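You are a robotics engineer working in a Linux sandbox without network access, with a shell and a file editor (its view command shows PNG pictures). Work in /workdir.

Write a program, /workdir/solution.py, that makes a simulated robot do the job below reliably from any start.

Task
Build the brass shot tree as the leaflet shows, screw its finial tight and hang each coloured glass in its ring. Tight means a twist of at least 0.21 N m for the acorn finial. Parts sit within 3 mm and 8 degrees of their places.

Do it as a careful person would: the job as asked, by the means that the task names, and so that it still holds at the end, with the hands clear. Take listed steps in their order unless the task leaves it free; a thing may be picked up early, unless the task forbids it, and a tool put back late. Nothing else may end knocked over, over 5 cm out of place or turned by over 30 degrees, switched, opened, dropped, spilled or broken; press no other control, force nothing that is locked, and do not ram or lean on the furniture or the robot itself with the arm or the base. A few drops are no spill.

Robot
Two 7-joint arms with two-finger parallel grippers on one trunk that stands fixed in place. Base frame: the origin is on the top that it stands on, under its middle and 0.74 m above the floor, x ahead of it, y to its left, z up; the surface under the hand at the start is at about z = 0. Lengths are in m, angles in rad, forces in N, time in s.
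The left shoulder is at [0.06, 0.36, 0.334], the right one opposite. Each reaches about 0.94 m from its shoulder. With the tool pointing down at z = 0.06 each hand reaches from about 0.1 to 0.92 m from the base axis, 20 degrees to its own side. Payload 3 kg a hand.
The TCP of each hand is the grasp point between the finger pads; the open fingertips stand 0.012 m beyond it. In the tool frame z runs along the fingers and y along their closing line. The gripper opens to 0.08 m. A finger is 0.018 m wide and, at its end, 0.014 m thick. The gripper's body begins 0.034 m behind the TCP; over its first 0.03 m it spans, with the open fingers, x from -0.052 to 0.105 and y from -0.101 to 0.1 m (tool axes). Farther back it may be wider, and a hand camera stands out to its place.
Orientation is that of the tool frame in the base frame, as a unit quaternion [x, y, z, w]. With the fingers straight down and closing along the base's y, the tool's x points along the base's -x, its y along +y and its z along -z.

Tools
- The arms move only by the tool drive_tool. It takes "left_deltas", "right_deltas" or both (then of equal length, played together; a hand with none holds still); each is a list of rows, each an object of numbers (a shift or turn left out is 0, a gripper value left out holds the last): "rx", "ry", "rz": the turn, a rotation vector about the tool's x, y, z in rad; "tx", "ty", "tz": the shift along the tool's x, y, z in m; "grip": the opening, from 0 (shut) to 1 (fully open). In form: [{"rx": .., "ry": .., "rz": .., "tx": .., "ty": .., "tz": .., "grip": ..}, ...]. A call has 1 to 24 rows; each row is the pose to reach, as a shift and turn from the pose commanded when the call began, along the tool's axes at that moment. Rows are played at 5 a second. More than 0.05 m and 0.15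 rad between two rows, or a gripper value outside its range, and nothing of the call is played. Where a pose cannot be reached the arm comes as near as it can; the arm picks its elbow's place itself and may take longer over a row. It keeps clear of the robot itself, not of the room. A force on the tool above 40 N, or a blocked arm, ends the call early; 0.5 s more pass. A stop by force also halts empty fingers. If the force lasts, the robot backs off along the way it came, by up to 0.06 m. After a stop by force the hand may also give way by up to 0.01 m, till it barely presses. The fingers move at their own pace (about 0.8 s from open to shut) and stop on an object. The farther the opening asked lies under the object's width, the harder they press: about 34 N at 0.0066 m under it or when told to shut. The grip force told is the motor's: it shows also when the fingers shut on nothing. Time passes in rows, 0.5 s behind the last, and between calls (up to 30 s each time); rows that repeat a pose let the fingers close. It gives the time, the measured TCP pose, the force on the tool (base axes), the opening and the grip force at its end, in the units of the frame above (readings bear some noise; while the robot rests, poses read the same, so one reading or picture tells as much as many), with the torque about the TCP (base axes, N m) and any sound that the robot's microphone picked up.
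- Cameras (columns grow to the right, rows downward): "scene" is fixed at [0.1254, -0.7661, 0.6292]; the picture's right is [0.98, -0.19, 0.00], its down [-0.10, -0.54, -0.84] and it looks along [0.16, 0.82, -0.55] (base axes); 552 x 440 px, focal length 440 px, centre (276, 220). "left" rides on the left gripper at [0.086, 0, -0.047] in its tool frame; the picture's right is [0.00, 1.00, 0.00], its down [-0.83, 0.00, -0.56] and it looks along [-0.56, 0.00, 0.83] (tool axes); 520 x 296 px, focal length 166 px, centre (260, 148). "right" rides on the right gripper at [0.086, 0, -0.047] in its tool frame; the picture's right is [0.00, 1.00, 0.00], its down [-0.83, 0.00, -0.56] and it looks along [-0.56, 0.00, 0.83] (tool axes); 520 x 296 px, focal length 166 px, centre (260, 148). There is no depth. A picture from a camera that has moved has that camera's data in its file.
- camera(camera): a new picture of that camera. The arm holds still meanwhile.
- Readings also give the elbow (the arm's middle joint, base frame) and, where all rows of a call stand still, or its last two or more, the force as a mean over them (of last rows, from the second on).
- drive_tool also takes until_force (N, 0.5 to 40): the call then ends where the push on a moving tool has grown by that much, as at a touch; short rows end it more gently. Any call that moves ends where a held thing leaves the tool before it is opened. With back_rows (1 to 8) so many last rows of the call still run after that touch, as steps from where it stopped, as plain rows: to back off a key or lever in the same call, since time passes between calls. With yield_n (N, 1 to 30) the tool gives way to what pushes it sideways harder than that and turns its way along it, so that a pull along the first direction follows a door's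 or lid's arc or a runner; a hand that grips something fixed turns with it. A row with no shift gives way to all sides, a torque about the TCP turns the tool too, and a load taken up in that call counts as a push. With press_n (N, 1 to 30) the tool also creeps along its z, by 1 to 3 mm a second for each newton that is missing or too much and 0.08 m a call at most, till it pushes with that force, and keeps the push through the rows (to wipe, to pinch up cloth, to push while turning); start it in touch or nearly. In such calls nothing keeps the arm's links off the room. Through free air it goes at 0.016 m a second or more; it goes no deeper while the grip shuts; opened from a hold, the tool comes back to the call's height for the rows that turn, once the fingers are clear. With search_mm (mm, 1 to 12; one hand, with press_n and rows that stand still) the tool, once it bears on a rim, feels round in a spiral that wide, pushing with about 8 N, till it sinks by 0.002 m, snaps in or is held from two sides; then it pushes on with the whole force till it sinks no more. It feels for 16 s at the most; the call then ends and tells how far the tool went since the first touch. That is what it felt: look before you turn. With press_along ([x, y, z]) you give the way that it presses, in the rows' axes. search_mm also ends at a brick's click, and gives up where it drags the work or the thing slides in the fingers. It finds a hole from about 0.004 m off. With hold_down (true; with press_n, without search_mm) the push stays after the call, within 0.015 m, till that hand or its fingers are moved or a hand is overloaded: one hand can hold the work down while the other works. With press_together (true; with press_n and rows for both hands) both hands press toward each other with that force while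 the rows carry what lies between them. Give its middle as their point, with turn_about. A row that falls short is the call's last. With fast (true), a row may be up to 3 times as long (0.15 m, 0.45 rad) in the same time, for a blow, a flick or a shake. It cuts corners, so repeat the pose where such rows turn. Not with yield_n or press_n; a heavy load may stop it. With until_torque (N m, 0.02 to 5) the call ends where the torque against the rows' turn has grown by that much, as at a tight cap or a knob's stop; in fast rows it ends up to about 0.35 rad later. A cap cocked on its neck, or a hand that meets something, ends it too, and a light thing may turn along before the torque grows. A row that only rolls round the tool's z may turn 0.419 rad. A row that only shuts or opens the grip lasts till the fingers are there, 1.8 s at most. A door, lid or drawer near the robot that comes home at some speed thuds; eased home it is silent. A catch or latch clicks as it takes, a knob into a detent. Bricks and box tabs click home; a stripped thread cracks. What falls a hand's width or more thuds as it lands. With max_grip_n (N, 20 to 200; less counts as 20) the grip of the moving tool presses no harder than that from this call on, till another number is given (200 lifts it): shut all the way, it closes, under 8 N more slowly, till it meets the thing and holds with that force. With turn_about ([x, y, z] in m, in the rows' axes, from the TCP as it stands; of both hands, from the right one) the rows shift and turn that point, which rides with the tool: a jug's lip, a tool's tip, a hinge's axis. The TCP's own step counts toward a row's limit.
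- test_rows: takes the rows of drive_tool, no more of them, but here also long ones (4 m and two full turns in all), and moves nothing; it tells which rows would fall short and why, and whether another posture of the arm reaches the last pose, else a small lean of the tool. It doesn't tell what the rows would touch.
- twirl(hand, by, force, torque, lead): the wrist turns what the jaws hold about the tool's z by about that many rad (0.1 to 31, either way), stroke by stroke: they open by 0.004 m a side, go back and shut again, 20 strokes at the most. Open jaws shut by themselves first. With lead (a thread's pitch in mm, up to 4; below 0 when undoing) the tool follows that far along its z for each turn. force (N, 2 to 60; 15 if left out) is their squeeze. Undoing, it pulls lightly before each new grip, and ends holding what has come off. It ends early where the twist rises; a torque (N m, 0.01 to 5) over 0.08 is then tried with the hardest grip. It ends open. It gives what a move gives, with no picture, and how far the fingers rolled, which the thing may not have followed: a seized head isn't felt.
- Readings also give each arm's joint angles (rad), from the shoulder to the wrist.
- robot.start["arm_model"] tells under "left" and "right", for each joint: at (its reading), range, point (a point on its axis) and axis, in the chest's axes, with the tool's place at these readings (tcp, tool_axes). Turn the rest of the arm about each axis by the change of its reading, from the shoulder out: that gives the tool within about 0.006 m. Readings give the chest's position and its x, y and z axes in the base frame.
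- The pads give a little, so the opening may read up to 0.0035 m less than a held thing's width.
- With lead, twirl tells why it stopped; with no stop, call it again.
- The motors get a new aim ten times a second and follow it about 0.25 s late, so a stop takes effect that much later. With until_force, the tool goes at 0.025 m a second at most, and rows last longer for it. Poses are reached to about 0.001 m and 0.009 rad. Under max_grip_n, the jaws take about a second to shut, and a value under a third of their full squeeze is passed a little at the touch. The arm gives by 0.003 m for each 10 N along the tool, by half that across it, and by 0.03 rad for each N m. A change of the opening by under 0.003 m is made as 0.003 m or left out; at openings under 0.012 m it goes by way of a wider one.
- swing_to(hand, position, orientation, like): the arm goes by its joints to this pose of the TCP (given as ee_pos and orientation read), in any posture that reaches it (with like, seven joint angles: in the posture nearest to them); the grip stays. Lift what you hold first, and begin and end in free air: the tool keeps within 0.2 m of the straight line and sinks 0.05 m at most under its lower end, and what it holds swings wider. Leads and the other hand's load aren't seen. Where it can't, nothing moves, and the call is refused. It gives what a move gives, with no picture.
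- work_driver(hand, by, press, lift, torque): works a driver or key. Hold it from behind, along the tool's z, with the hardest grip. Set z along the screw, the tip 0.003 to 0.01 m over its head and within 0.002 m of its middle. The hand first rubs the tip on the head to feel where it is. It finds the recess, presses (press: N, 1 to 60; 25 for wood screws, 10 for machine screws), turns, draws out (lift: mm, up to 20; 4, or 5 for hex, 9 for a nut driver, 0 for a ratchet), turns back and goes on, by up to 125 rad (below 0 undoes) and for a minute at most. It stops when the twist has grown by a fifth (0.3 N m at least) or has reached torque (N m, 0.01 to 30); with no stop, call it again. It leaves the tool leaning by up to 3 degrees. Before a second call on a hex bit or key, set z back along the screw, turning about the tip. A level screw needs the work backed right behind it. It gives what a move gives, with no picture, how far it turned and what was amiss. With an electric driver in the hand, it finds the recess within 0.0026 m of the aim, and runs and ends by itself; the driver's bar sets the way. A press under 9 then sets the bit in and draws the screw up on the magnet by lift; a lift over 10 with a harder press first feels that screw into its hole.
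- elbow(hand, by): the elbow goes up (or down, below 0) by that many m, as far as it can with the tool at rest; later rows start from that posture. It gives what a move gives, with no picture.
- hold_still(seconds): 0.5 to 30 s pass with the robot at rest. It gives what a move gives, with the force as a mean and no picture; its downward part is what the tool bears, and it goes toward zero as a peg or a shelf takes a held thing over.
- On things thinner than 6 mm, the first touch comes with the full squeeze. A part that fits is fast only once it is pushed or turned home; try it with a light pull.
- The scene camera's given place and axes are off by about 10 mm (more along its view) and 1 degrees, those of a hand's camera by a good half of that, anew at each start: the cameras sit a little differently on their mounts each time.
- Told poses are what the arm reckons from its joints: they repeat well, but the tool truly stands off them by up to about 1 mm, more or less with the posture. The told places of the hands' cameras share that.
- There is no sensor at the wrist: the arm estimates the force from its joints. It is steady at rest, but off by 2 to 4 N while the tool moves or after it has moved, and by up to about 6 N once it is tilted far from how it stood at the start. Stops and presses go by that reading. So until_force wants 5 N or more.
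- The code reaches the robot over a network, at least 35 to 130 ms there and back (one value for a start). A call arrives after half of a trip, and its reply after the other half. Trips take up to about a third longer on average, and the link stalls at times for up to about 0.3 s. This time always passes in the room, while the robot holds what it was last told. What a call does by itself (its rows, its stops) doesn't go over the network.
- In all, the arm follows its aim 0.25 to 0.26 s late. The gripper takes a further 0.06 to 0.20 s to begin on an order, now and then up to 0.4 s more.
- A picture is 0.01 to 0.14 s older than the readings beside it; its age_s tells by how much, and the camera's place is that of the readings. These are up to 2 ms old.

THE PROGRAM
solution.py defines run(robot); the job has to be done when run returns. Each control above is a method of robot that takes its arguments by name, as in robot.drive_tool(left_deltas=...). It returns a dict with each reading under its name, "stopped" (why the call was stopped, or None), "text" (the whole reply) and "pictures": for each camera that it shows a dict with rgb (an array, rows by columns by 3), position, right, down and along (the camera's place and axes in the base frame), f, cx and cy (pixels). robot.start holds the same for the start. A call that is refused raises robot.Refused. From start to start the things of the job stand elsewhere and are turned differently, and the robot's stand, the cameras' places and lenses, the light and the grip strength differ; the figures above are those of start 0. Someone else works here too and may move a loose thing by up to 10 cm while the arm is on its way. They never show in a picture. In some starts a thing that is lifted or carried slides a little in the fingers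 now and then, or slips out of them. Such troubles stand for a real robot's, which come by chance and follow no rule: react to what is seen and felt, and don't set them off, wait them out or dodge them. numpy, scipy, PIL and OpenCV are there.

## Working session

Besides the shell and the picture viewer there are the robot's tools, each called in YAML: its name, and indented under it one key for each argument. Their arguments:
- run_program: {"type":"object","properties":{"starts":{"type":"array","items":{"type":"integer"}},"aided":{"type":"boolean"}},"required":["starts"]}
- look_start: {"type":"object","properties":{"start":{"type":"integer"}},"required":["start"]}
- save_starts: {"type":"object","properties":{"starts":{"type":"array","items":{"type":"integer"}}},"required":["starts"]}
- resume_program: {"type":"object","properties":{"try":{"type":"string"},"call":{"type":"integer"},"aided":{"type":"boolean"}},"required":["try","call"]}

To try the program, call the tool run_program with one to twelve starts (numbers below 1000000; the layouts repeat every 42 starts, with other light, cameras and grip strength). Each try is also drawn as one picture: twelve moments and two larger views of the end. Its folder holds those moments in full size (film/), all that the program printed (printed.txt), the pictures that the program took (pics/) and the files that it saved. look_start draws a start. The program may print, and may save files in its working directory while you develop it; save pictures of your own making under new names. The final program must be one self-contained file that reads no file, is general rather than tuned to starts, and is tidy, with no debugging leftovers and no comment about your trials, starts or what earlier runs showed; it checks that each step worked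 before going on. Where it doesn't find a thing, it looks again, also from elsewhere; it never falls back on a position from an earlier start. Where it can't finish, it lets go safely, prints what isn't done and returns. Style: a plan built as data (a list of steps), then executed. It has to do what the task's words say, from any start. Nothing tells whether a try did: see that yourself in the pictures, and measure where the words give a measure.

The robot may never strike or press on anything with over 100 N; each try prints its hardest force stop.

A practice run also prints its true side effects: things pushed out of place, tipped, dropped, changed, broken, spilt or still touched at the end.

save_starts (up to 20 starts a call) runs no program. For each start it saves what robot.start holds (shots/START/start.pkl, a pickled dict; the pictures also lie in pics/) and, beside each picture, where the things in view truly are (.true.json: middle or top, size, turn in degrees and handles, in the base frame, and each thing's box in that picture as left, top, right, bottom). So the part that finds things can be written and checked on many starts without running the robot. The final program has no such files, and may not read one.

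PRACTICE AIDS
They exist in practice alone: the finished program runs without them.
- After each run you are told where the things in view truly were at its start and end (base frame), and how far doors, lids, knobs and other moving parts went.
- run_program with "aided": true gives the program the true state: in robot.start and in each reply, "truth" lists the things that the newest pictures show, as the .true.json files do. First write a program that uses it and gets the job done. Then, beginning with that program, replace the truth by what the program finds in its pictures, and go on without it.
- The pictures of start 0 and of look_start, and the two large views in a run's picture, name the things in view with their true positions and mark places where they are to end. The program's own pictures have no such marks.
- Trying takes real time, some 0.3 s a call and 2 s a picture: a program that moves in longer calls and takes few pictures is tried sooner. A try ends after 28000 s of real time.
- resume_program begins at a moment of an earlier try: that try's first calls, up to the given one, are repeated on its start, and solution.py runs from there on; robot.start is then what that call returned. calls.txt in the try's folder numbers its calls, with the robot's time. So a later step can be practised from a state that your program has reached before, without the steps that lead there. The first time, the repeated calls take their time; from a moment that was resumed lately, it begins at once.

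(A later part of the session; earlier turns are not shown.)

```bash
cd /workdir/dev; cat src/d_plan.py src/e_hand.py
```

```text
# ------------------------------------------------------- clearance and reach

SAFE_Z = 0.35          # the TCP swings at this height, over all that stands about
TIGHT, ROOMY = 0.005, 0.025
GIVE = 0.003           # of the clearance, where there is no other way
HAND_BOXES = [         # tool frame, lowest and highest corner
    [(-0.024, -0.104, -0.06), (0.024, 0.104, -0.034)], [(-0.033, -0.104, -0.12), (0.033, 0.104, -0.06)],
    [(-0.053, -0.022, -0.09), (0., 0.022, -0.043)], [(0.07, -0.018, -0.085), (0.107, 0.018, -0.045)],
    [(0., -0.012, -0.11), (0.09, 0.012, -0.07)], [(-0.045, -0.045, -0.17), (0.045, 0.045, -0.1)],
    [(0., 0., -0.15), (0.075, 0.08, -0.105)]]


def hand_boxes(gap):
    """With no gap given, the fingers are left out."""
    if gap is None:
        return np.array(HAND_BOXES, np.float32)
    fingers = [[(-0.009, -gap / 2 - 0.015, -0.012), (0.009, gap / 2 + 0.015, 0.012)],
               [(-0.011, -gap / 2 - 0.027, -0.034), (0.011, gap / 2 + 0.027, -0.008)]]
    return np.array(fingers + HAND_BOXES, np.float32)


@dataclass
class Space:
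    """What a hand has to keep clear of: balls, the table and the wall ahead."""
    balls: np.ndarray
    wall: float

    def around(self, points, distance):
        low, high = points.min(0) - distance, points.max(0) + distance
        centre, radius = self.balls[:, :3], self.balls[:, 3:]
        return self.balls[((centre + radius > low) & (centre - radius < high)).all(1)].astype(np.float32)

    def hand_room(self, p, R, gap):
        """Clearance of the hand in each pose; the fingertips may come down to the table."""
        corners = np.array([c for box in hand_boxes(gap)[1:] for c in product(*box.T)])
        corners = corners @ R.transpose(0, 2, 1) + p[:, None]
        return np.min([corners[..., 2].min(1), self.wall - corners[..., 0].max(1), self.ball_room(p, R, gap)], 0)

    def ball_room(self, p, R, gap, rounding=0.):
        """The same from the balls alone; the hand's edges may be taken as rounded."""
        boxes, room = hand_boxes(gap), np.full(len(p), ROOMY)
        bevel = np.minimum(rounding, np.ptp(boxes, axis=1).min(1) / 2)
        low, high = boxes[:, 0] + bevel[:, None], boxes[:, 1] - bevel[:, None]
        balls = self.around(p - 0.07 * R[:, :, 2], 0.16)
        for start in range(0, len(p) if len(balls) else 0, 256):
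            chunk = slice(start, start + 256)
            local = ((balls[:, :3] - p[chunk, None]) @ R[chunk]).astype(np.float32)
            margin = balls[:, 3:] + ROOMY
            within = (local + margin > boxes[:, 0].min(0)) & (local - margin < boxes[:, 1].max(0))
            pose, ball = np.nonzero(within.all(2))
            near = local[pose, ball][:, None]
            outside = np.maximum(np.maximum(low - near, near - high), 0)
            np.minimum.at(room, pose + start, (np.sqrt((outside ** 2).sum(2)) - bevel).min(1) - balls[ball, 3])
        return room

    def load_room(self, p, R, load):
        """Clearance of a held thing, given as points in the tool frame."""
        points = load @ R.transpose(0, 2, 1) + p[:, None]
        balls = self.around(points.reshape(-1, 3), ROOMY)
        room = np.full(len(p), ROOMY)
        for radius in np.unique(balls[:, 3]):
            distance = cKDTree(balls[balls[:, 3] == radius, :3]).query(points, distance_upper_bound=radius + ROOMY)[0]
            room = np.minimum(room, distance.min(1) - radius)
        return room

    def arm_room(self, chain, q):
        centre, radius = chain.balls(q)[:, chain.SHOULDER_BALLS:], chain.radius[chain.SHOULDER_BALLS:]
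        room = np.minimum(centre[..., 2] - radius, self.wall - centre[..., 0] - radius).min(1).clip(None, ROOMY)
        for size in np.unique(self.balls[:, 3]):
            tree = cKDTree(self.balls[self.balls[:, 3] == size, :3])
            distance = tree.query(centre, distance_upper_bound=size + radius.max() + ROOMY)[0]
            room = np.minimum(room, (distance - radius).min(1) - size)
        return room


@dataclass
class Way:
    """A hand's way between the swinging height and a goal, given from the goal outward."""
    goal: Pose
    cost: float = 0.
    gap: float = 0.08              # between the fingers
    out: tuple = ()                # corners on the way out, as shifts from the goal
    drift: float = 0.              # how far ahead it goes as it rises to the swinging height
    load: np.ndarray = None        # points of a held thing, in the tool frame
    note: object = None
    hand: object = None
    posture: np.ndarray = None     # at the entry

    def corners(self):
        poses = [self.goal] + [self.goal.shifted(shift) for shift in self.out]
        top = max(SAFE_Z, poses[-1].p[2] + 0.01)
        over = poses[-1].at_height(min(top, poses[-1].p[2] + 0.07))
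        return poses + [over, over.at_height(top).shifted([self.drift, 0., 0.])]

    def same_as(self, other):
        return (np.allclose(self.goal.p, other.goal.p, atol=0.002) and np.allclose(self.goal.R, other.goal.R, atol=0.03)
                and np.allclose(self.samples(), other.samples(), atol=0.002))

    def samples(self, n=12):
        corners = np.array([pose.p for pose in self.corners()])
        length = np.r_[0, np.cumsum(np.linalg.norm(np.diff(corners, axis=0), axis=1))]
        return np.stack([np.interp(np.linspace(0, 1, n) ** 1.4 * length[-1], length, c) for c in corners.T], 1)


def crowding(room):
    return np.where(room < TIGHT, np.inf, 12 * (1 - room / ROOMY) ** 2)


def clear_ways(ways, space):
    """Those ways on which the hand touches nothing, with the cost of a tight squeeze added."""
    clear = []
    for gap in {way.gap for way in ways}:
        alike = [way for way in ways if way.gap == gap]
        room = space.hand_room(np.array([w.goal.p for w in alike]), np.array([w.goal.R for w in alike]), gap)
        for way in compress(alike, room >= TIGHT):
            p = way.samples()
            cost = crowding(space.hand_room(p, np.tile(way.goal.R, (len(p), 1, 1)), gap).min())
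            clear += [replace(way, cost=way.cost + cost)] if cost < np.inf else []
    return clear


def reachable_ways(ways, hand, space):
    """Those ways that the arm can follow, each with its best posture and the cost of that added."""
    ways = [way for way in ways if not any(map(way.same_as, hand.refused))]
    if not ways:
        return []
    chain, gap = hand.chain, min(way.gap for way in ways)
    p, R = np.array([way.samples() for way in ways]), np.array([way.goal.R for way in ways])
    q = chain.seeds(p[:, 0], R).reshape(-1, 7)
    index = np.repeat(np.arange(len(ways)), len(q) // len(ways))
    room = Space(hand.bounds, np.inf).ball_room(p.reshape(-1, 3), np.repeat(R, p.shape[1], 0), gap, 0.024)
    cost, doubt = np.zeros(len(q)), crowding(room.reshape(len(ways), -1).min(1))
    space = Space(np.concatenate([space.balls, hand.bounds]), space.wall)
    for snag in hand.snags:
        near = np.linalg.norm(p - snag.p, axis=2).min(1) < 0.05
        doubt += 40 * near / (1 + (np.linalg.norm(rotvec(R @ snag.R.T), axis=1) / rad(20)) ** 2)
    for k in range(p.shape[1]):
        q, reached = chain.follow(q, p[index, k], R[index], *((3, 1e-4) if k else (22, 2e-3)))
        cost = np.maximum(cost, chain.strain(q) + crowding(space.arm_room(chain, q) - 0.004))
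        keep = reached & (cost < 60) & (doubt[index] < np.inf)
        q, index, cost = q[keep], index[keep], cost[keep]
        if not len(q):
            return []
    cost += doubt[index]
    best = [np.where(index == i, cost, np.inf).argmin() for i in np.unique(index)]
    return [replace(ways[index[k]], cost=ways[index[k]].cost + cost[k], hand=hand, posture=q[k]) for k in best]


def load_fits(way, space):
    """Whether a held thing keeps clear of all that it doesn't already lie against at the goal."""
    if way.load is None or not len(way.load):
        return True
    p = way.samples(60)
    against = cKDTree(way.goal.carry(way.load)).query(space.balls[:, :3])[0] < space.balls[:, 3] + 0.007
    rest = Space(space.balls[~against], space.wall)
    return rest.load_room(p, np.repeat(way.goal.R[None], len(p), 0), way.load).min() > 0.004


def best_ways(ways, hands, space, batch=48):
    """Yields the ways that work, roughly the cheapest first."""
    ways = sorted(ways, key=lambda way: way.cost)
    found = []
    for start in range(0, len(ways), batch):
        clear = clear_ways(ways[start:start + batch], space)
        for hand in hands:
            found += reachable_ways(clear, hand, space)
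        found.sort(key=lambda way: way.cost)
        bound = ways[start + batch].cost + 3 if start + batch < len(ways) else np.inf
        while found and found[0].cost <= bound:
            way = found.pop(0)
            if load_fits(way, space):
                yield way


def joint_path(postures, step):
    """Postures on the straight ways between some, the first left out."""
    return np.concatenate([np.linspace(a, b, int(np.abs(b - a)[:6].max() / step + abs(b - a)[6] / step / 3) + 2)[1:]
                           for a, b in zip(postures, postures[1:])])


def routes(hand, goal, space):
    """Yields lists of postures over which an arm swings clear of everything, the shorter first."""
    chain, start = hand.chain, hand.read('joint angles')

    def room(q):
        p, R, _ = chain.forward(q)
        free = np.minimum(space.hand_room(p, R, hand.gap), space.arm_room(chain, q))
        if hand.thing:
            free = np.minimum(free, space.load_room(p, R, hand.grip.carry(hand.thing.skin)) - 0.002)
        return free.min()

    needed = min(0.02, room(np.array([start, goal])) - 0.002)
    scatter = np.random.default_rng(0).normal(size=(240, 7)) * np.linspace(0.1, 0.7, 240)[:, None]
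    vias = np.clip((start + goal) / 2 + scatter * [1, 1, 1, 1, 1, 1, 2], chain.low + 0.15, chain.high - 0.15)
    options = [[start, goal]] + [[start, via, goal] for via in vias[chain.forward(vias)[0][:, 2] > SAFE_Z]]
    for postures in options:
        if room(np.array(postures)) >= needed and room(joint_path(postures, 0.06)) >= needed:
            yield joint_path(postures, 1.3)


# --------------------------------------------------------------------- hands

class Hand:
    """One arm: its readings and its moves, in the base frame."""

    def __init__(self, robot, name, readings):
        self.robot, self.name, self.readings = robot, name, readings
        self.chain = Chain(readings['arm_model'][name], np.array(readings['chest position']))
        self.mount = Pose(np.zeros(3))  # how its camera sits off its told place
        self.table_colour = None       # as its camera shows it
        self.thing = None              # what it holds
        self.grip = None               # and the pose of that in the tool frame
        self.first_grip = None         # and that pose as it was taken
        self.rest = None               # and the thing as it was found
        self.width = 0.                # and the gap at which it is held
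        self.caught = False            # and whether it has slipped and just hangs by an edge
        self.bounds = padded(self.chain.shoulder[None], 0.138)    # where the robot won't let it go
        self.trail = []                # the corners by which it has come in under something
        self.snags = []                # poses at which it fell short or met something
        self.refused = []              # ways that the robot could not follow

    def read(self, what):
        return np.array(self.readings[f'{self.name}_{what}'])

    @property
    def pose(self):
        return Pose(self.read('ee_pos'), Rotation.from_quat(self.read('orientation')).as_matrix())

    @property
    def gap(self):
        return float(self.read('finger_gap'))

    def call(self, control, **arguments):
        try:
            reply = getattr(self.robot, control)(**arguments)
        except self.robot.Refused as refusal:
            raise Refusal(f'{control} was refused: {refusal}') from None
        self.readings.update(reply)
        if self.thing:
            self.thing.pose = self.pose @ self.grip
            if self.gap < 0.45 * self.width or 'left the tool' in (reply.get('stopped') or ''):
                self.slipped()
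        return reply

    def hold(self, thing, grip, caught=False):
        self.thing, self.grip, self.first_grip, self.width, self.caught = thing, grip, grip, self.gap, caught

    def close_on(self, thing, gap):
        """Takes hold of a thing between the fingers; if they don't find its width, they open to the gap again."""
        grip = grip_on(thing, self.pose)
        self.jaws(0.)
        width = np.ptp(span(thing, grip))
        if (width - 0.006 if thing.upright else 0.016) < self.gap < width + 0.003:
            self.hold(thing, grip)
        else:
            self.jaws(gap)
        return self.thing is thing

    def slipped(self):
        thing, self.thing = self.thing, None
        self.jaws(0.)
        thing.lost = self.gap < 0.002
        if not thing.lost:
            self.hold(thing, self.grip.shifted(-0.02 * self.pose.R[2]), caught=True)
        raise Trouble(f'the {thing.kind} slipped {"out of" if thing.lost else "in"} the {self.name} hand')

    def rows(self, poses, gap=None):
        rows = []
        for pose in poses:
            delta = self.pose.inverse() @ pose
            rows.append(dict(zip(('tx', 'ty', 'tz', 'rx', 'ry', 'rz'), map(float, (*delta.p, *rotvec(delta.R))))))
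            if gap is not None:
                rows[-1]['grip'] = float(gap / 0.08)
        return {self.name + '_deltas': rows}

    def rehearse(self, way):
        """Asks the robot, at the entry of a way, whether the arm can follow it."""
        poses = [Pose(p, way.goal.R) for p in way.samples(20)[::-1]]
        short = re.search(r'fall short: row (\d+)', self.call('test_rows', **self.rows(poses, way.gap))['text'])
        if short:
            self.snags.append(poses[int(short[1]) - 1])
            raise FellShort(f'the {self.name} arm would fall short')

    def drive(self, *goals, step=0.035, gap=None, rest=0, **options):
        """Goes straight through the goals; tells whether nothing stopped it."""
        poses, height = [self.pose], self.pose.p[2]
        for goal in goals:
            poses += poses[-1].toward(goal, step, 0.12)
        poses = poses[1:] + poses[-1:] * rest
        for start in range(0, len(poses), 24):
            reply = self.call('drive_tool', **self.rows(poses[start:start + 24], gap), **options)
            if 'blocked' in (reply['stopped'] or '') or ('leant on' in reply['text'] and self.pose.p[2] < height):
                self.snags.append(self.pose)
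                raise Trouble(f'the {self.name} arm met something')
            if reply['stopped']:
                return False
            if np.linalg.norm(self.pose.p - poses[start:start + 24][-1].p) > 0.008:
                self.snags.append(self.pose)
                raise FellShort(f'the {self.name} arm fell short')
        return True

    def move(self, *goals, **options):
        if not self.drive(*goals, **options):
            self.snags.append(self.pose)
            raise Trouble(f'the {self.name} hand met something')

    def feel(self, goal, step=0.004):
        """Goes slowly till the goal or a touch that lasts; tells how far short it ended."""
        for force in (6., 7., 8., 8.):
            before = self.pose.p
            if self.drive(goal, step=step, until_force=force):
                break
            if force > 6 and np.linalg.norm(self.pose.p - before) < 0.002:
                break
        return np.linalg.norm(self.pose.p - goal.p)

    def settle(self, goal):
        """Takes out what is left of a move's error."""
        for _ in range(2):
            error = self.pose.inverse() @ goal
            if np.linalg.norm(error.p) > 0.0004 or np.linalg.norm(rotvec(error.R)) > 0.01:
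                self.move(goal)

    def jaws(self, gap):
        self.call('drive_tool', **self.rows([self.pose], gap))

    def twirl(self, by, force, torque, **options):
        """Tells whether the twist rose to the torque."""
        reply = self.call('twirl', hand=self.name, by=by, force=force, torque=torque, **options)
        return 'torque' in (reply['stopped'] or '')

    def release(self):
        self.thing = None
        self.jaws(min(self.gap + 0.018, 0.08))

    def rise(self):
        """Goes up by the way on which it came, as near to the swinging height as it gets."""
        while self.trail:
            self.move(self.trail.pop())
        if self.pose.p[2] < SAFE_Z - 0.01:
            with suppress(FellShort):
                self.move(self.pose.at_height(SAFE_Z))

    def swing(self, pose, posture):
        """Tells whether the arm got there."""
        try:
            reply = self.call('swing_to', hand=self.name, position=pose.p.tolist(), like=posture.tolist(),
                              orientation=Rotation.from_matrix(pose.R).as_quat().tolist())
        except Refusal:
            return False
        if reply['stopped']:
            raise Trouble(f'the {self.name} arm was stopped in its swing: {reply["stopped"]}')
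        return np.linalg.norm(self.pose.p - pose.p) < 0.01

    def travel(self, pose, posture, space):
        """Swings to a pose; where a route is refused, it takes another."""
        for attempt in range(6):
            route = next(islice(routes(self, posture, space), attempt, None), None)
            if route is None:
                break
            poses = [*map(Pose, *self.chain.forward(route)[:2])][:-1] + [pose]
            if all(map(self.swing, poses, route)):
                return
        self.snags.append(pose)
        raise FellShort(f'the {self.name} arm found no way to swing')

    def balls(self):
        """The room that the arm and hand take as they stand."""
        arm = self.chain.bulk(self.read('joint angles'))
        hand = [(0., y, z) for y in np.linspace(-0.08, 0.08, 5) for z in (-0.06, -0.095)]
        hand += [(0.088, 0., -0.065), (-0.025, 0., -0.065), (0., 0., -0.14), (0.04, 0.045, -0.13)]
        fingers = [(0., side * (self.gap / 2 + y), z) for side in (1, -1) for y, z in ((0.007, 0.), (0.013, -0.02))]
        return np.concatenate([arm, padded(self.pose.carry(np.array(hand)), 0.045),
                               padded(self.pose.carry(np.array(fingers)), 0.017)])
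```

```bash
cd /workdir/dev; cat src/i_eyes.py; cat dbg.py inj.py mkres.py
```

```text
# ------------------------------------------------------------------- the eyes

OUTLOOKS = {  # x, y, and the hand's yaw and tilt in degrees
    'right': [(0.42, -0.44, 0, -25), (0.52, -0.17, 30, -34), (0.38, 0.08, 70, -20), (0.22, -0.1, 130, -15)],
    'left': [(0.42, 0.46, 0, -25), (0.52, 0.2, -30, -34), (0.33, -0.2, -70, -20), (0.22, 0.14, -130, -15)]}
PARTS = (*COLOURS, *COLOURS, 'sleeve', 'sleeve', *REACH, 'finial')
LENS = np.array([0.086, 0., -0.047])
IN_HAND = np.array([0.001, 0.0002, 0.001, 0.005, 0.02, 0.025])
ON_TREE = np.array([0.0015, 0.0015, 0.0015, 0.012, 0.012, 0.05])
LEANING = np.array([0.005, 0.005, 0.005, 0.05, 0.1, 0.1])
AT_STUD = np.array([0.003, 0.003, 0.0007, 0.002, 0.002, 0.])


class Eyes:
    """Keeps what the bench knows in step with what the hands' cameras show."""

    def __init__(self, bench):
        self.bench = bench
        self.dice = np.random.default_rng(0)

    def look(self, hand):
        bench, picture = self.bench, hand.call('camera', camera=hand.name)['pictures'][hand.name]
        return View(hand, picture, np.concatenate([bench.trunk, bench.leaflets, bench.other(hand).balls()]))

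    def look_from(self, ways, hands):
        """A picture from the best of some outlooks, in a list that is empty if none can be reached."""
        bench = self.bench
        way = bench.enter(lambda: bench.best(ways, bench.besides(), [hand for hand in hands if not hand.thing]))
        if not way:
            return []
        if way.hand.gap < 0.07:
            way.hand.jaws(0.08)
        if way.goal.p[2] < SAFE_Z - 0.02:
            way.hand.move(way.goal)
        return [self.look(way.hand)]

    def tour(self, stray=0.):
        """Pictures of the whole table; with stray, from somewhere else than usual."""
        views = []
        for hand in self.bench.hands[::-1]:
            for x, y, yaw, tilt in OUTLOOKS[hand.name]:
                dx, dy, spin = stray * self.dice.uniform(-1, 1, 3) * [0.05, 0.1, 30]
                pose = Pose(np.array([min(x + dx, 0.52), y + dy, SAFE_Z - 0.01]), tool_axes(rad(yaw + spin), rad(tilt)))
                views += self.look_from([Way(pose)], [hand])
        return views

    def look_round(self, point, count=3):
        """Pictures down onto a point from several sides."""
        views, first = [], self.dice.uniform(0, 2 * np.pi)
        for side in first + np.arange(count) * 2 * np.pi / count:
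            ways = [Way(Pose(at_height(point + reach * heading(side) - R @ LENS, SAFE_Z - 0.01), R), 100 * (0.13 - reach))
                    for R in (tool_axes(yaw, rad(-20)) for yaw in YAWS[::2]) for reach in (0.13, 0.06)]
            views += views and self.look_from(ways, [views[-1].hand]) or self.look_from(ways, self.bench.hands)
        return views

    def look_at_post(self):
        """Close pictures of the post's top: from straight above, for its hexagon, and as a held part meets it."""
        views, foot = [], self.bench.stand.pose.p
        for hand, side in product(self.bench.hands, (-80, 0, 80)):
            ways = []
            for stray in range(-40, 41, 20):
                R = tool_axes(bearing(foot - hand.chain.shoulder) + rad(side + stray), rad(-8 if side else 0))
                p = at_height(foot, 0.283) - R @ LENS if side else at_height(foot, 0.245)
                ways.append(Way(Pose(p, R), abs(stray) / 20))
            views += self.look_from(ways, [hand])
        return views

    def survey(self, stray):
        """Finds the stand, sets the cameras right on it, and finds the parts and what stands about."""
        bench = self.bench
        bench.things = []
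        views = self.tour(stray)
        for hand in bench.hands:
            hand.table_colour = table_colour([view for view in views if view.hand is hand])
        stand = bench.stand = next(iter(find_stands(views)), None)
        if not stand:
            raise Trouble('the stand was not seen')
        calibrate(stand, views, (10, 8, 6, 3, 2), below=0.02)
        calibrate(stand, views, (4, 3, 2, 1.5))
        stand.placed, bench.things, bench.leaflets = True, [stand], find_leaflets(views)
        if len(bench.leaflets):
            bench.wall = np.median(bench.leaflets[bench.leaflets[:, 2] < 0, 0]) + 0.19
        for view in views:
            view.bodies = np.concatenate([view.bodies, bench.leaflets])
        close = self.look_at_post()
        views += close
        calibrate(stand, views, (6, 4, 3, 2), below=0.06)
        stand.pose = standing(stand.pose.p, hexagon_yaw(stand, close))
        calibrate(stand, views, (5, 4, 3, 2, 2, 1.5, 1.5))
        if support(stand, close, [])[0] < 0.55:
            raise Trouble('the stand was not seen clearly')
        for kind in dict.fromkeys(PARTS):
            found = candidates(kind, views, bench.besides(), FIELD, REST_TILTS['finial'][1] * (kind == 'finial'))
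            found = [thing for score, thing in found if score > 0.45]
            for _ in range(PARTS.count(kind)):
                found = [thing for thing in found if all(apart(thing.middle, t.middle) > 0.018 for t in bench.besides())]
                bench.things.append(found[0] if found else Thing(kind, standing(stand.pose.p), lost=True))
        for thing in bench.things:
            if thing.lost and not self.pick_out(thing, views, FIELD, 0.5):
                self.search(thing)
        bench.clutter, bench.spots = find_clutter(views, bench.things, np.concatenate([bench.trunk, bench.leaflets]))

    def fit_on_tree(self, arm, views):
        """An arm where the pictures show it; it may have turned on the post, or be seen from very near."""
        others = self.bench.besides(arm)
        fits = [fit(best_of(arm, views, rad(np.arange(-12, 12.1, 0.5)), 0., 1.), views, others, ON_TREE),
                fit(arm, views, others, ON_TREE, reaches=(16, 12, 10, 7, 5, 3, 2, 1.5))]
        return max(fits, key=lambda guess: support(guess, views, others)[0])

    def confirm(self, thing, views, spread=ON_TABLE, least=0.4):
        """Whether a thing is about where it is thought to be; if so, its pose is set right."""
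        others, threaded = self.bench.besides(thing), thing.placed and thing.kind in REACH
        if threaded:
            guess = self.fit_on_tree(thing, views)
        else:
            guess = fit(thing, views, others, spread, reaches=(5, 3, 2, 1.5, 1.5))
        if (likeness(guess, views, others) or 0.) < least:
            return False
        thing.pose, thing.lost = standing(guess.pose.p, guess.yaw, thing.pose.p[2]) if threaded else guess.pose, False
        return True

    def check_neighbours(self, view, point):
        """Marks as lost the loose things near a point whose places show no trace of them."""
        for thing in self.bench.besides(view.hand.thing):
            if thing.loose and 0.01 < apart(thing.middle, point) < 0.2:
                others = self.bench.besides(thing)
                if in_sight(thing, view, others) > 0.8:
                    thing.lost = (likeness(fit(thing, [view], others), [view], others) or 1.) < 0.2

    def pick_out(self, thing, views, corners, least):
        """Looks for a lost thing, standing or fallen, in a stretch of table."""
        corners = np.clip(corners, *FIELD)
        others = self.bench.besides(thing)
        found = [entry for tilt in REST_TILTS[thing.shape]
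                 for entry in candidates(thing.kind, views, others, corners, tilt)[:1]]
        if thing.kind in REACH:    # one of its rings may lie on something
            leaning = [fit(guess, views, others, LEANING, reaches=(8, 6, 4, 3, 2, 1.5, 1.5)) for _, guess in found]
            found += [((likeness(guess, views, others) or 0.) - 0.08, guess) for guess in leaning]
        score, best = max(found, key=lambda entry: entry[0], default=(0., None))
        if score > least:
            thing.pose, thing.lost = best.pose, False
        return not thing.lost

    def search(self, thing):
        """Looks for a lost thing round where it was, then all over the table."""
        stand = self.bench.stand
        if thing is stand:
            return self.find_tree()
        views = self.look_round(thing.middle)
        if thing.placed and support(stand, views, self.bench.besides(stand))[0] < 0.25:
            self.find_tree()
            views = self.look_round(thing.middle)
        if thing.placed and self.confirm(thing, views, ON_TREE):
            return
        thing.placed = False
        if self.pick_out(thing, views, [thing.middle[:2] - 0.2, thing.middle[:2] + 0.2], 0.55):
            return
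        for least in (0.52, 0.46):
            views += self.tour(1.)
            if self.pick_out(thing, views, FIELD, least):
                return
        raise Trouble(f'the {thing.kind} was not found')

    def find_tree(self):
        """Finds the stand anew, with all that is on it."""
        bench, stand = self.bench, self.bench.stand
        parts = [thing for thing in bench.things if thing.placed and thing is not stand]
        views = self.look_round(stand.pose.p, 4)
        guesses = [stand] + find_stands(views, [stand.pose.p[:2] - 0.2, stand.pose.p[:2] + 0.2])
        guesses = [fit(guess, views, [], reaches=(6, 4, 3, 2, 1.5)) for guess in guesses]
        found = max(guesses, key=lambda guess: support(guess, views, [])[0])
        if support(found, views, [])[0] < 0.35:
            raise Trouble('the stand was not found')
        shift = Pose(found.pose.p - stand.pose.p)
        for arm in [thing for thing in parts if thing.kind == 'long arm']:
            guess = best_of(replace(arm, pose=shift @ arm.pose), views, rad(np.arange(-90, 90, 1.)), 0., 1.)
            shift = guess.pose @ arm.pose.inverse()
        for thing in [stand] + parts:
            thing.pose = shift @ thing.pose
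        stand.lost = False
        if not parts:
            corner = hexagon_yaw(stand, self.look_at_post())
            stand.pose = standing(stand.pose.p, stand.yaw + wrap(corner - stand.yaw, rad(60)))

    def check_grip(self, view):
        """Measures how the held thing sits in the fingers; tells whether the picture showed that."""
        hand, thing, tool = view.hand, view.hand.thing, view.tool
        others = self.bench.besides(thing)
        starts = [replace(thing, pose=tool @ hand.first_grip)]
        starts += [best_slide(thing, view, rad(np.arange(-most, most + 1, step))) for most, step in ((8, 4), (90, 6))]
        fits = [fit(start, [view], others, IN_HAND, tool, (4, 3, 2, 1.5, 1.5), 0.0005) for start in starts]
        scores = [support(guess, [view], others)[0] - doubt for guess, doubt in zip(fits, (0., 0.07, 0.15))]
        best = np.argmax(scores)
        if scores[best] < 0.3:
            return False
        thing.pose = fits[best].pose
        if best and thing.kind not in REACH:      # one picture tells little of how far off a small thing is
            ray = unit(tool.p - view.camera.p)
            thing.pose = thing.pose.shifted(0.6 * ray * (ray @ (tool.p - (thing.pose @ hand.first_grip.inverse()).p)))
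        hand.grip = tool.inverse() @ thing.pose
        return True

    def sight(self, step, view):
        """A step's place as one picture shows it, so that the errors of arm and camera drop out."""
        bench = self.bench
        base = next(thing for thing in bench.things if thing.kind == step.on)
        others = bench.besides(base)
        if support(base, [view], others)[1] < 25:
            return step.place([base])
        if base is bench.stand:
            guess = fit(base, [view], others, AT_STUD, Pose(at_height(base.pose.p, STUD_TOP)), (4, 3, 2, 1.5, 1.5))
        else:
            guess = self.fit_on_tree(base, [view])
        if support(guess, [view], others)[0] < 0.35:
            bench.stand.lost = True
            raise Trouble(f'the {base.kind} is not where it was')
        if base is bench.stand:
            return standing(guess.pose.carry(HEX_TOP * UP), base.yaw + rad(step.degrees), step.z)
        if in_sight(guess, view, others) > 0.5:
            base.pose = standing(guess.pose.p, guess.yaw, base.pose.p[2])
        return step.place([guess])


# ---- development logging
import pickle, time, traceback, copy
NAMES={'tree stand':'stand','long tree arm':'long arm','medium tree arm':'medium arm','short tree arm':'short arm','spacer sleeve':'sleeve','acorn finial':'finial',
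 'green shooter glass':'green glass','orange shooter glass':'orange glass','blue shooter glass':'blue glass'}
LOG=[]; TXT=[]; G={}
def note(*a): TXT.append(' '.join(map(str,a)))
_print=print
def print(*a): _print(f'[{G["spy"].n}]',*a); note('!!',*a)
def mm(v): return '('+' '.join('%.1f'%(x*1e3) for x in v)+')'
class Spy:
    def __init__(s,robot): s.r=robot; s.Refused=robot.Refused; s.start=robot.start; s.n=0; s.truth=None
    def __getattr__(s,name):
        def f(**k):
            s.n+=1
            try: rep=getattr(s.r,name)(**k)
            except s.Refused as e: note(f'    [{s.n}] {name} REFUSED',str(e)[:300]); raise
            if name=='camera': s.truth=rep.get('truth'); s.pic=rep['pictures'][k['camera']]; return rep
            if name=='test_rows':
                if 'short' in rep['text']: note(f'    [{s.n}] test_rows',rep['text'][:300])
                return rep
            h=k.get('hand') or ('left' if 'left_deltas' in k else 'right')
            ex=[l for l in rep['text'].split('\n') if not l.startswith(('left_','right_','chest','clock','left joints','right joints'))]
            note(f'    [{s.n}] {name[:5]} {h[0]} {rep[h+"_ee_pos"]} F{rep[h+"_contact_force"]} g{rep[h+"_finger_gap"]} t{rep["clock"]}',k.get('until_force',''),*[e[:330] for e in ex])
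            if name=='twirl': note('        T',rep[h+'_torque'],rep[h+'_finger_force'])
            return rep
        return f
def true_err(thing):
    T=[t for t in G['spy'].truth or [] if NAMES.get(t['name'])==thing.kind]
    if not T: return ''
    mid=thing.middle if thing.kind!='stand' else thing.pose.p
    t=min(T,key=lambda t:np.linalg.norm(mid-t['centre'])); e=mid-t['centre']
    if thing.kind=='stand': e[2]=0
    y=' yaw %.1f'%wrap(np.degrees(thing.yaw)-t['yaw'],60 if thing.kind=='stand' else 180) if thing.kind in REACH or thing.kind=='stand' else ''
    return f'ERR {mm(e)}{y} tilt {np.degrees(np.arccos(thing.pose.R[2,2].clip(-1,1))):.0f}/{t["tilt"]}'
def hook(cls,name):
    def deco(f):
        old=getattr(cls,name); setattr(cls,name,lambda s,*a,**k:f(old,s,*a,**k))
    return deco
@hook(Eyes,'look')
def _(old,s,hand):
    v=old(s,hand); b=s.bench; p=dict(G['spy'].pic); p['rgb']=cv2.imencode('.png',np.asarray(p['rgb']))[1]
    fl=lambda P:P and (P.p.copy(),P.R.copy())
    LOG.append(dict(call=G['spy'].n,hand=hand.name,step=G.get('step'),pic=p,truth=G['spy'].truth,readings={k:x for k,x in hand.readings.items() if k not in('pictures','text','truth')},
        mount=fl(hand.mount),colour=hand.table_colour,things=[(t.kind,fl(t.pose),t.placed,t.lost) for t in b.things],held=b.things.index(hand.thing) if hand.thing else None,grip=fl(hand.grip),bodies=v.bodies.astype(np.float32),uses=[]))
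    v.index=len(LOG)-1; note(f'    [{G["spy"].n}] pic {v.index} {hand.name}'); return v
def use(views,what,thing):
    if len(views)==1: LOG[views[0].index]['uses'].append((what,G['job'].bench.things.index(thing)))
@hook(Eyes,'confirm')
def _(old,s,thing,views,*a,**k):
    p=thing.middle; r=old(s,thing,views,*a,**k); use(views,'confirm',thing)
    note('  confirm',thing.kind,r,'like %.2f'%(likeness(thing,views,s.bench.besides(thing)) or -1),'shift',mm(thing.middle-p),true_err(thing)); return r
@hook(Eyes,'check_grip')
def _(old,s,view):
    h=view.hand; g=h.grip; r=old(s,view); use([view],'grip',h.thing); d=h.grip@g.inverse()
    note('  grip',h.thing.kind,r,'sup %.2f/%d'%support(h.thing,[view],s.bench.besides(h.thing)),'slide',mm(d.p),np.degrees(rotvec(d.R)).round(1),true_err(h.thing)); return r
@hook(Eyes,'sight')
def _(old,s,step,view):
    b=s.bench; p=step.place(b.things).p; base=next(t for t in b.things if t.kind==step.on); use([view],'sight',base); r=old(s,step,view)
    note('  sight',step.on,'sup %.2f/%d'%support(base,[view],b.besides(base)),'shift',mm(r.p-p),true_err(base)); return r
@hook(Eyes,'check_neighbours')
def _(old,s,view,point):
    b=s.bench; old(s,view,point); out=[]
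    for t in b.things:
        if not t.placed and t is not view.hand.thing and 0.01<apart(t.middle,point)<0.2:
            o=b.besides(t); out.append('%s %.2f:%.2f%s'%(t.kind[:3],in_sight(t,view,o),likeness(fit(t,[view],o),[view],o) or -1,' LOST'*int(t.lost)))
    note('  neighbours',*out)
@hook(Eyes,'pick_out')
def _(old,s,thing,views,corners,least):
    p=thing.middle; r=old(s,thing,views,corners,least); print('pick_out',thing.kind,r,'like %.2f'%(likeness(thing,views,s.bench.besides(thing)) or -1),'from',mm(p),'to',mm(thing.middle),'tilt %.0f'%np.degrees(np.arccos(thing.pose.R[2,2].clip(-1,1))),true_err(thing)); return r
@hook(Eyes,'survey')
def _(old,s,stray):
    old(s,stray); b=s.bench; G['world']=(b.leaflets,b.clutter,b.spots,b.wall)
    G['spy'].truth=list({(t['name'],tuple(t['centre'])):t for l in LOG for t in l['truth'] or []}.values())
    for t in b.things: note('  found',t.kind,mm(t.middle),true_err(t))
    note('  wall',b.wall,'clutter',len(b.clutter),'spots',len(b.spots),*[mm(h.mount.p) for h in b.hands])
@hook(Job,'grasp')
def _(old,s,thing,w):
    R=w.goal.R; note('  GRASP',thing.kind,w.hand.name,mm(w.goal.p),'yaw %.0f tilt %.0f cost %.1f out %d'%(np.degrees(bearing(R[:,1]))-90,np.degrees(np.arctan2(-R[2,0],-R[2,2])),w.cost,len(w.out))); return old(s,thing,w)
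@hook(Job,'set_aside')
def _(old,s,thing,*a): print('aside',thing.kind); return old(s,thing,*a)
@hook(Job,'carry_out')
def _(old,s,step):
    G['job']=s; G['step']=str(step); note('STEP',step,'call',G['spy'].n,'cpu %.0f'%time.process_time()); return old(s,step)
_run=run
def run(robot):
    G['spy']=Spy(robot)
    try: _run(G['spy'])
    except Exception: _print(traceback.format_exc())
    finally:
        pickle.dump(dict(log=LOG,world=G.get('world')),open('log.pkl','wb')); open('log.txt','w').write('\n'.join(TXT)+'\n')

# ---- practice only: let go of parts in mid-air, to exercise the recovery
DICE=np.random.default_rng(); DROPPED=[]
@hook(Job,'grasp')
def _(old,s,thing,w):
    old(s,thing,w); hand=w.hand
    if thing in DROPPED or DICE.random()>0.75: return
    DROPPED.append(thing)
    with suppress(FellShort):
        hand.move(Pose(hand.pose.p-UP*DICE.uniform(0,0.12),turn(heading(DICE.uniform(0,7))*DICE.uniform(0,0.3))@hand.pose.R))
    hand.thing=None; hand.jaws(0.08); thing.lost=True; hand.call('hold_still',seconds=1.5) if 0 else None
    raise Trouble(f'INJECTED drop of the {thing.kind}')
# python mkres.py RUN PICTURE FIRST LAST [extra files] : solution.py that goes on from that picture with PLAN[FIRST:LAST]
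import sys,pickle,base64,subprocess,zlib
run,i,a,z=sys.argv[1],*map(int,sys.argv[2:5])
D=pickle.load(open(f'/workdir/runs/{run}/log.pkl','rb')); L=D['log']; l=L[i]
hands={x['hand']:(x['mount'],x['colour']) for x in L[14:i+1]}
for h in ('left','right'):
    if h not in hands: hands[h]=next((x['mount'],x['colour']) for x in L[i:] if x['hand']==h)
S=dict(readings=l['readings'],things=l['things'],hands=hands,world=D['world'],held=l['held'],grip=l['grip'],hand=l['hand'])
open('/tmp/res.py','w').write(f'''
import base64,zlib
S=pickle.loads(zlib.decompress(base64.b64decode("{base64.b64encode(zlib.compress(pickle.dumps(S))).decode()}")))
PLAN=PLAN[{a}:{z}]
@hook(Job,'__init__')
def _(old,s,robot):
    robot.start=dict(S['readings'],**robot.start); old(s,robot); b=s.bench
    b.things=[Thing(k,Pose(*p),x,y) for k,p,x,y in S['things']]; b.stand=b.things[0]; G['world']=b.leaflets,b.clutter,b.spots,b.wall=S['world']
    for h in b.hands:
        h.mount=Pose(*S['hands'][h.name][0]); h.table_colour=S['hands'][h.name][1]
        if S['held'] is not None and h.name==S['hand']:
            t=b.things[S['held']]; h.hold(t,Pose(*S['grip'])); h.rest=next(Thing(t.kind,Pose(*x)) for x in [{"S['things'][S['held']][1]"}])
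    for m in MOUNTS:
        for t in b.things:
            if t.placed and t.kind==m.kind and np.linalg.norm(t.pose.p-m.place(b.things).p)<0.012: s.parts[m]=t
''')
subprocess.run(['./mk.sh','dbg.py','/tmp/res.py',*sys.argv[5:]]); print('call',l['call'])
```

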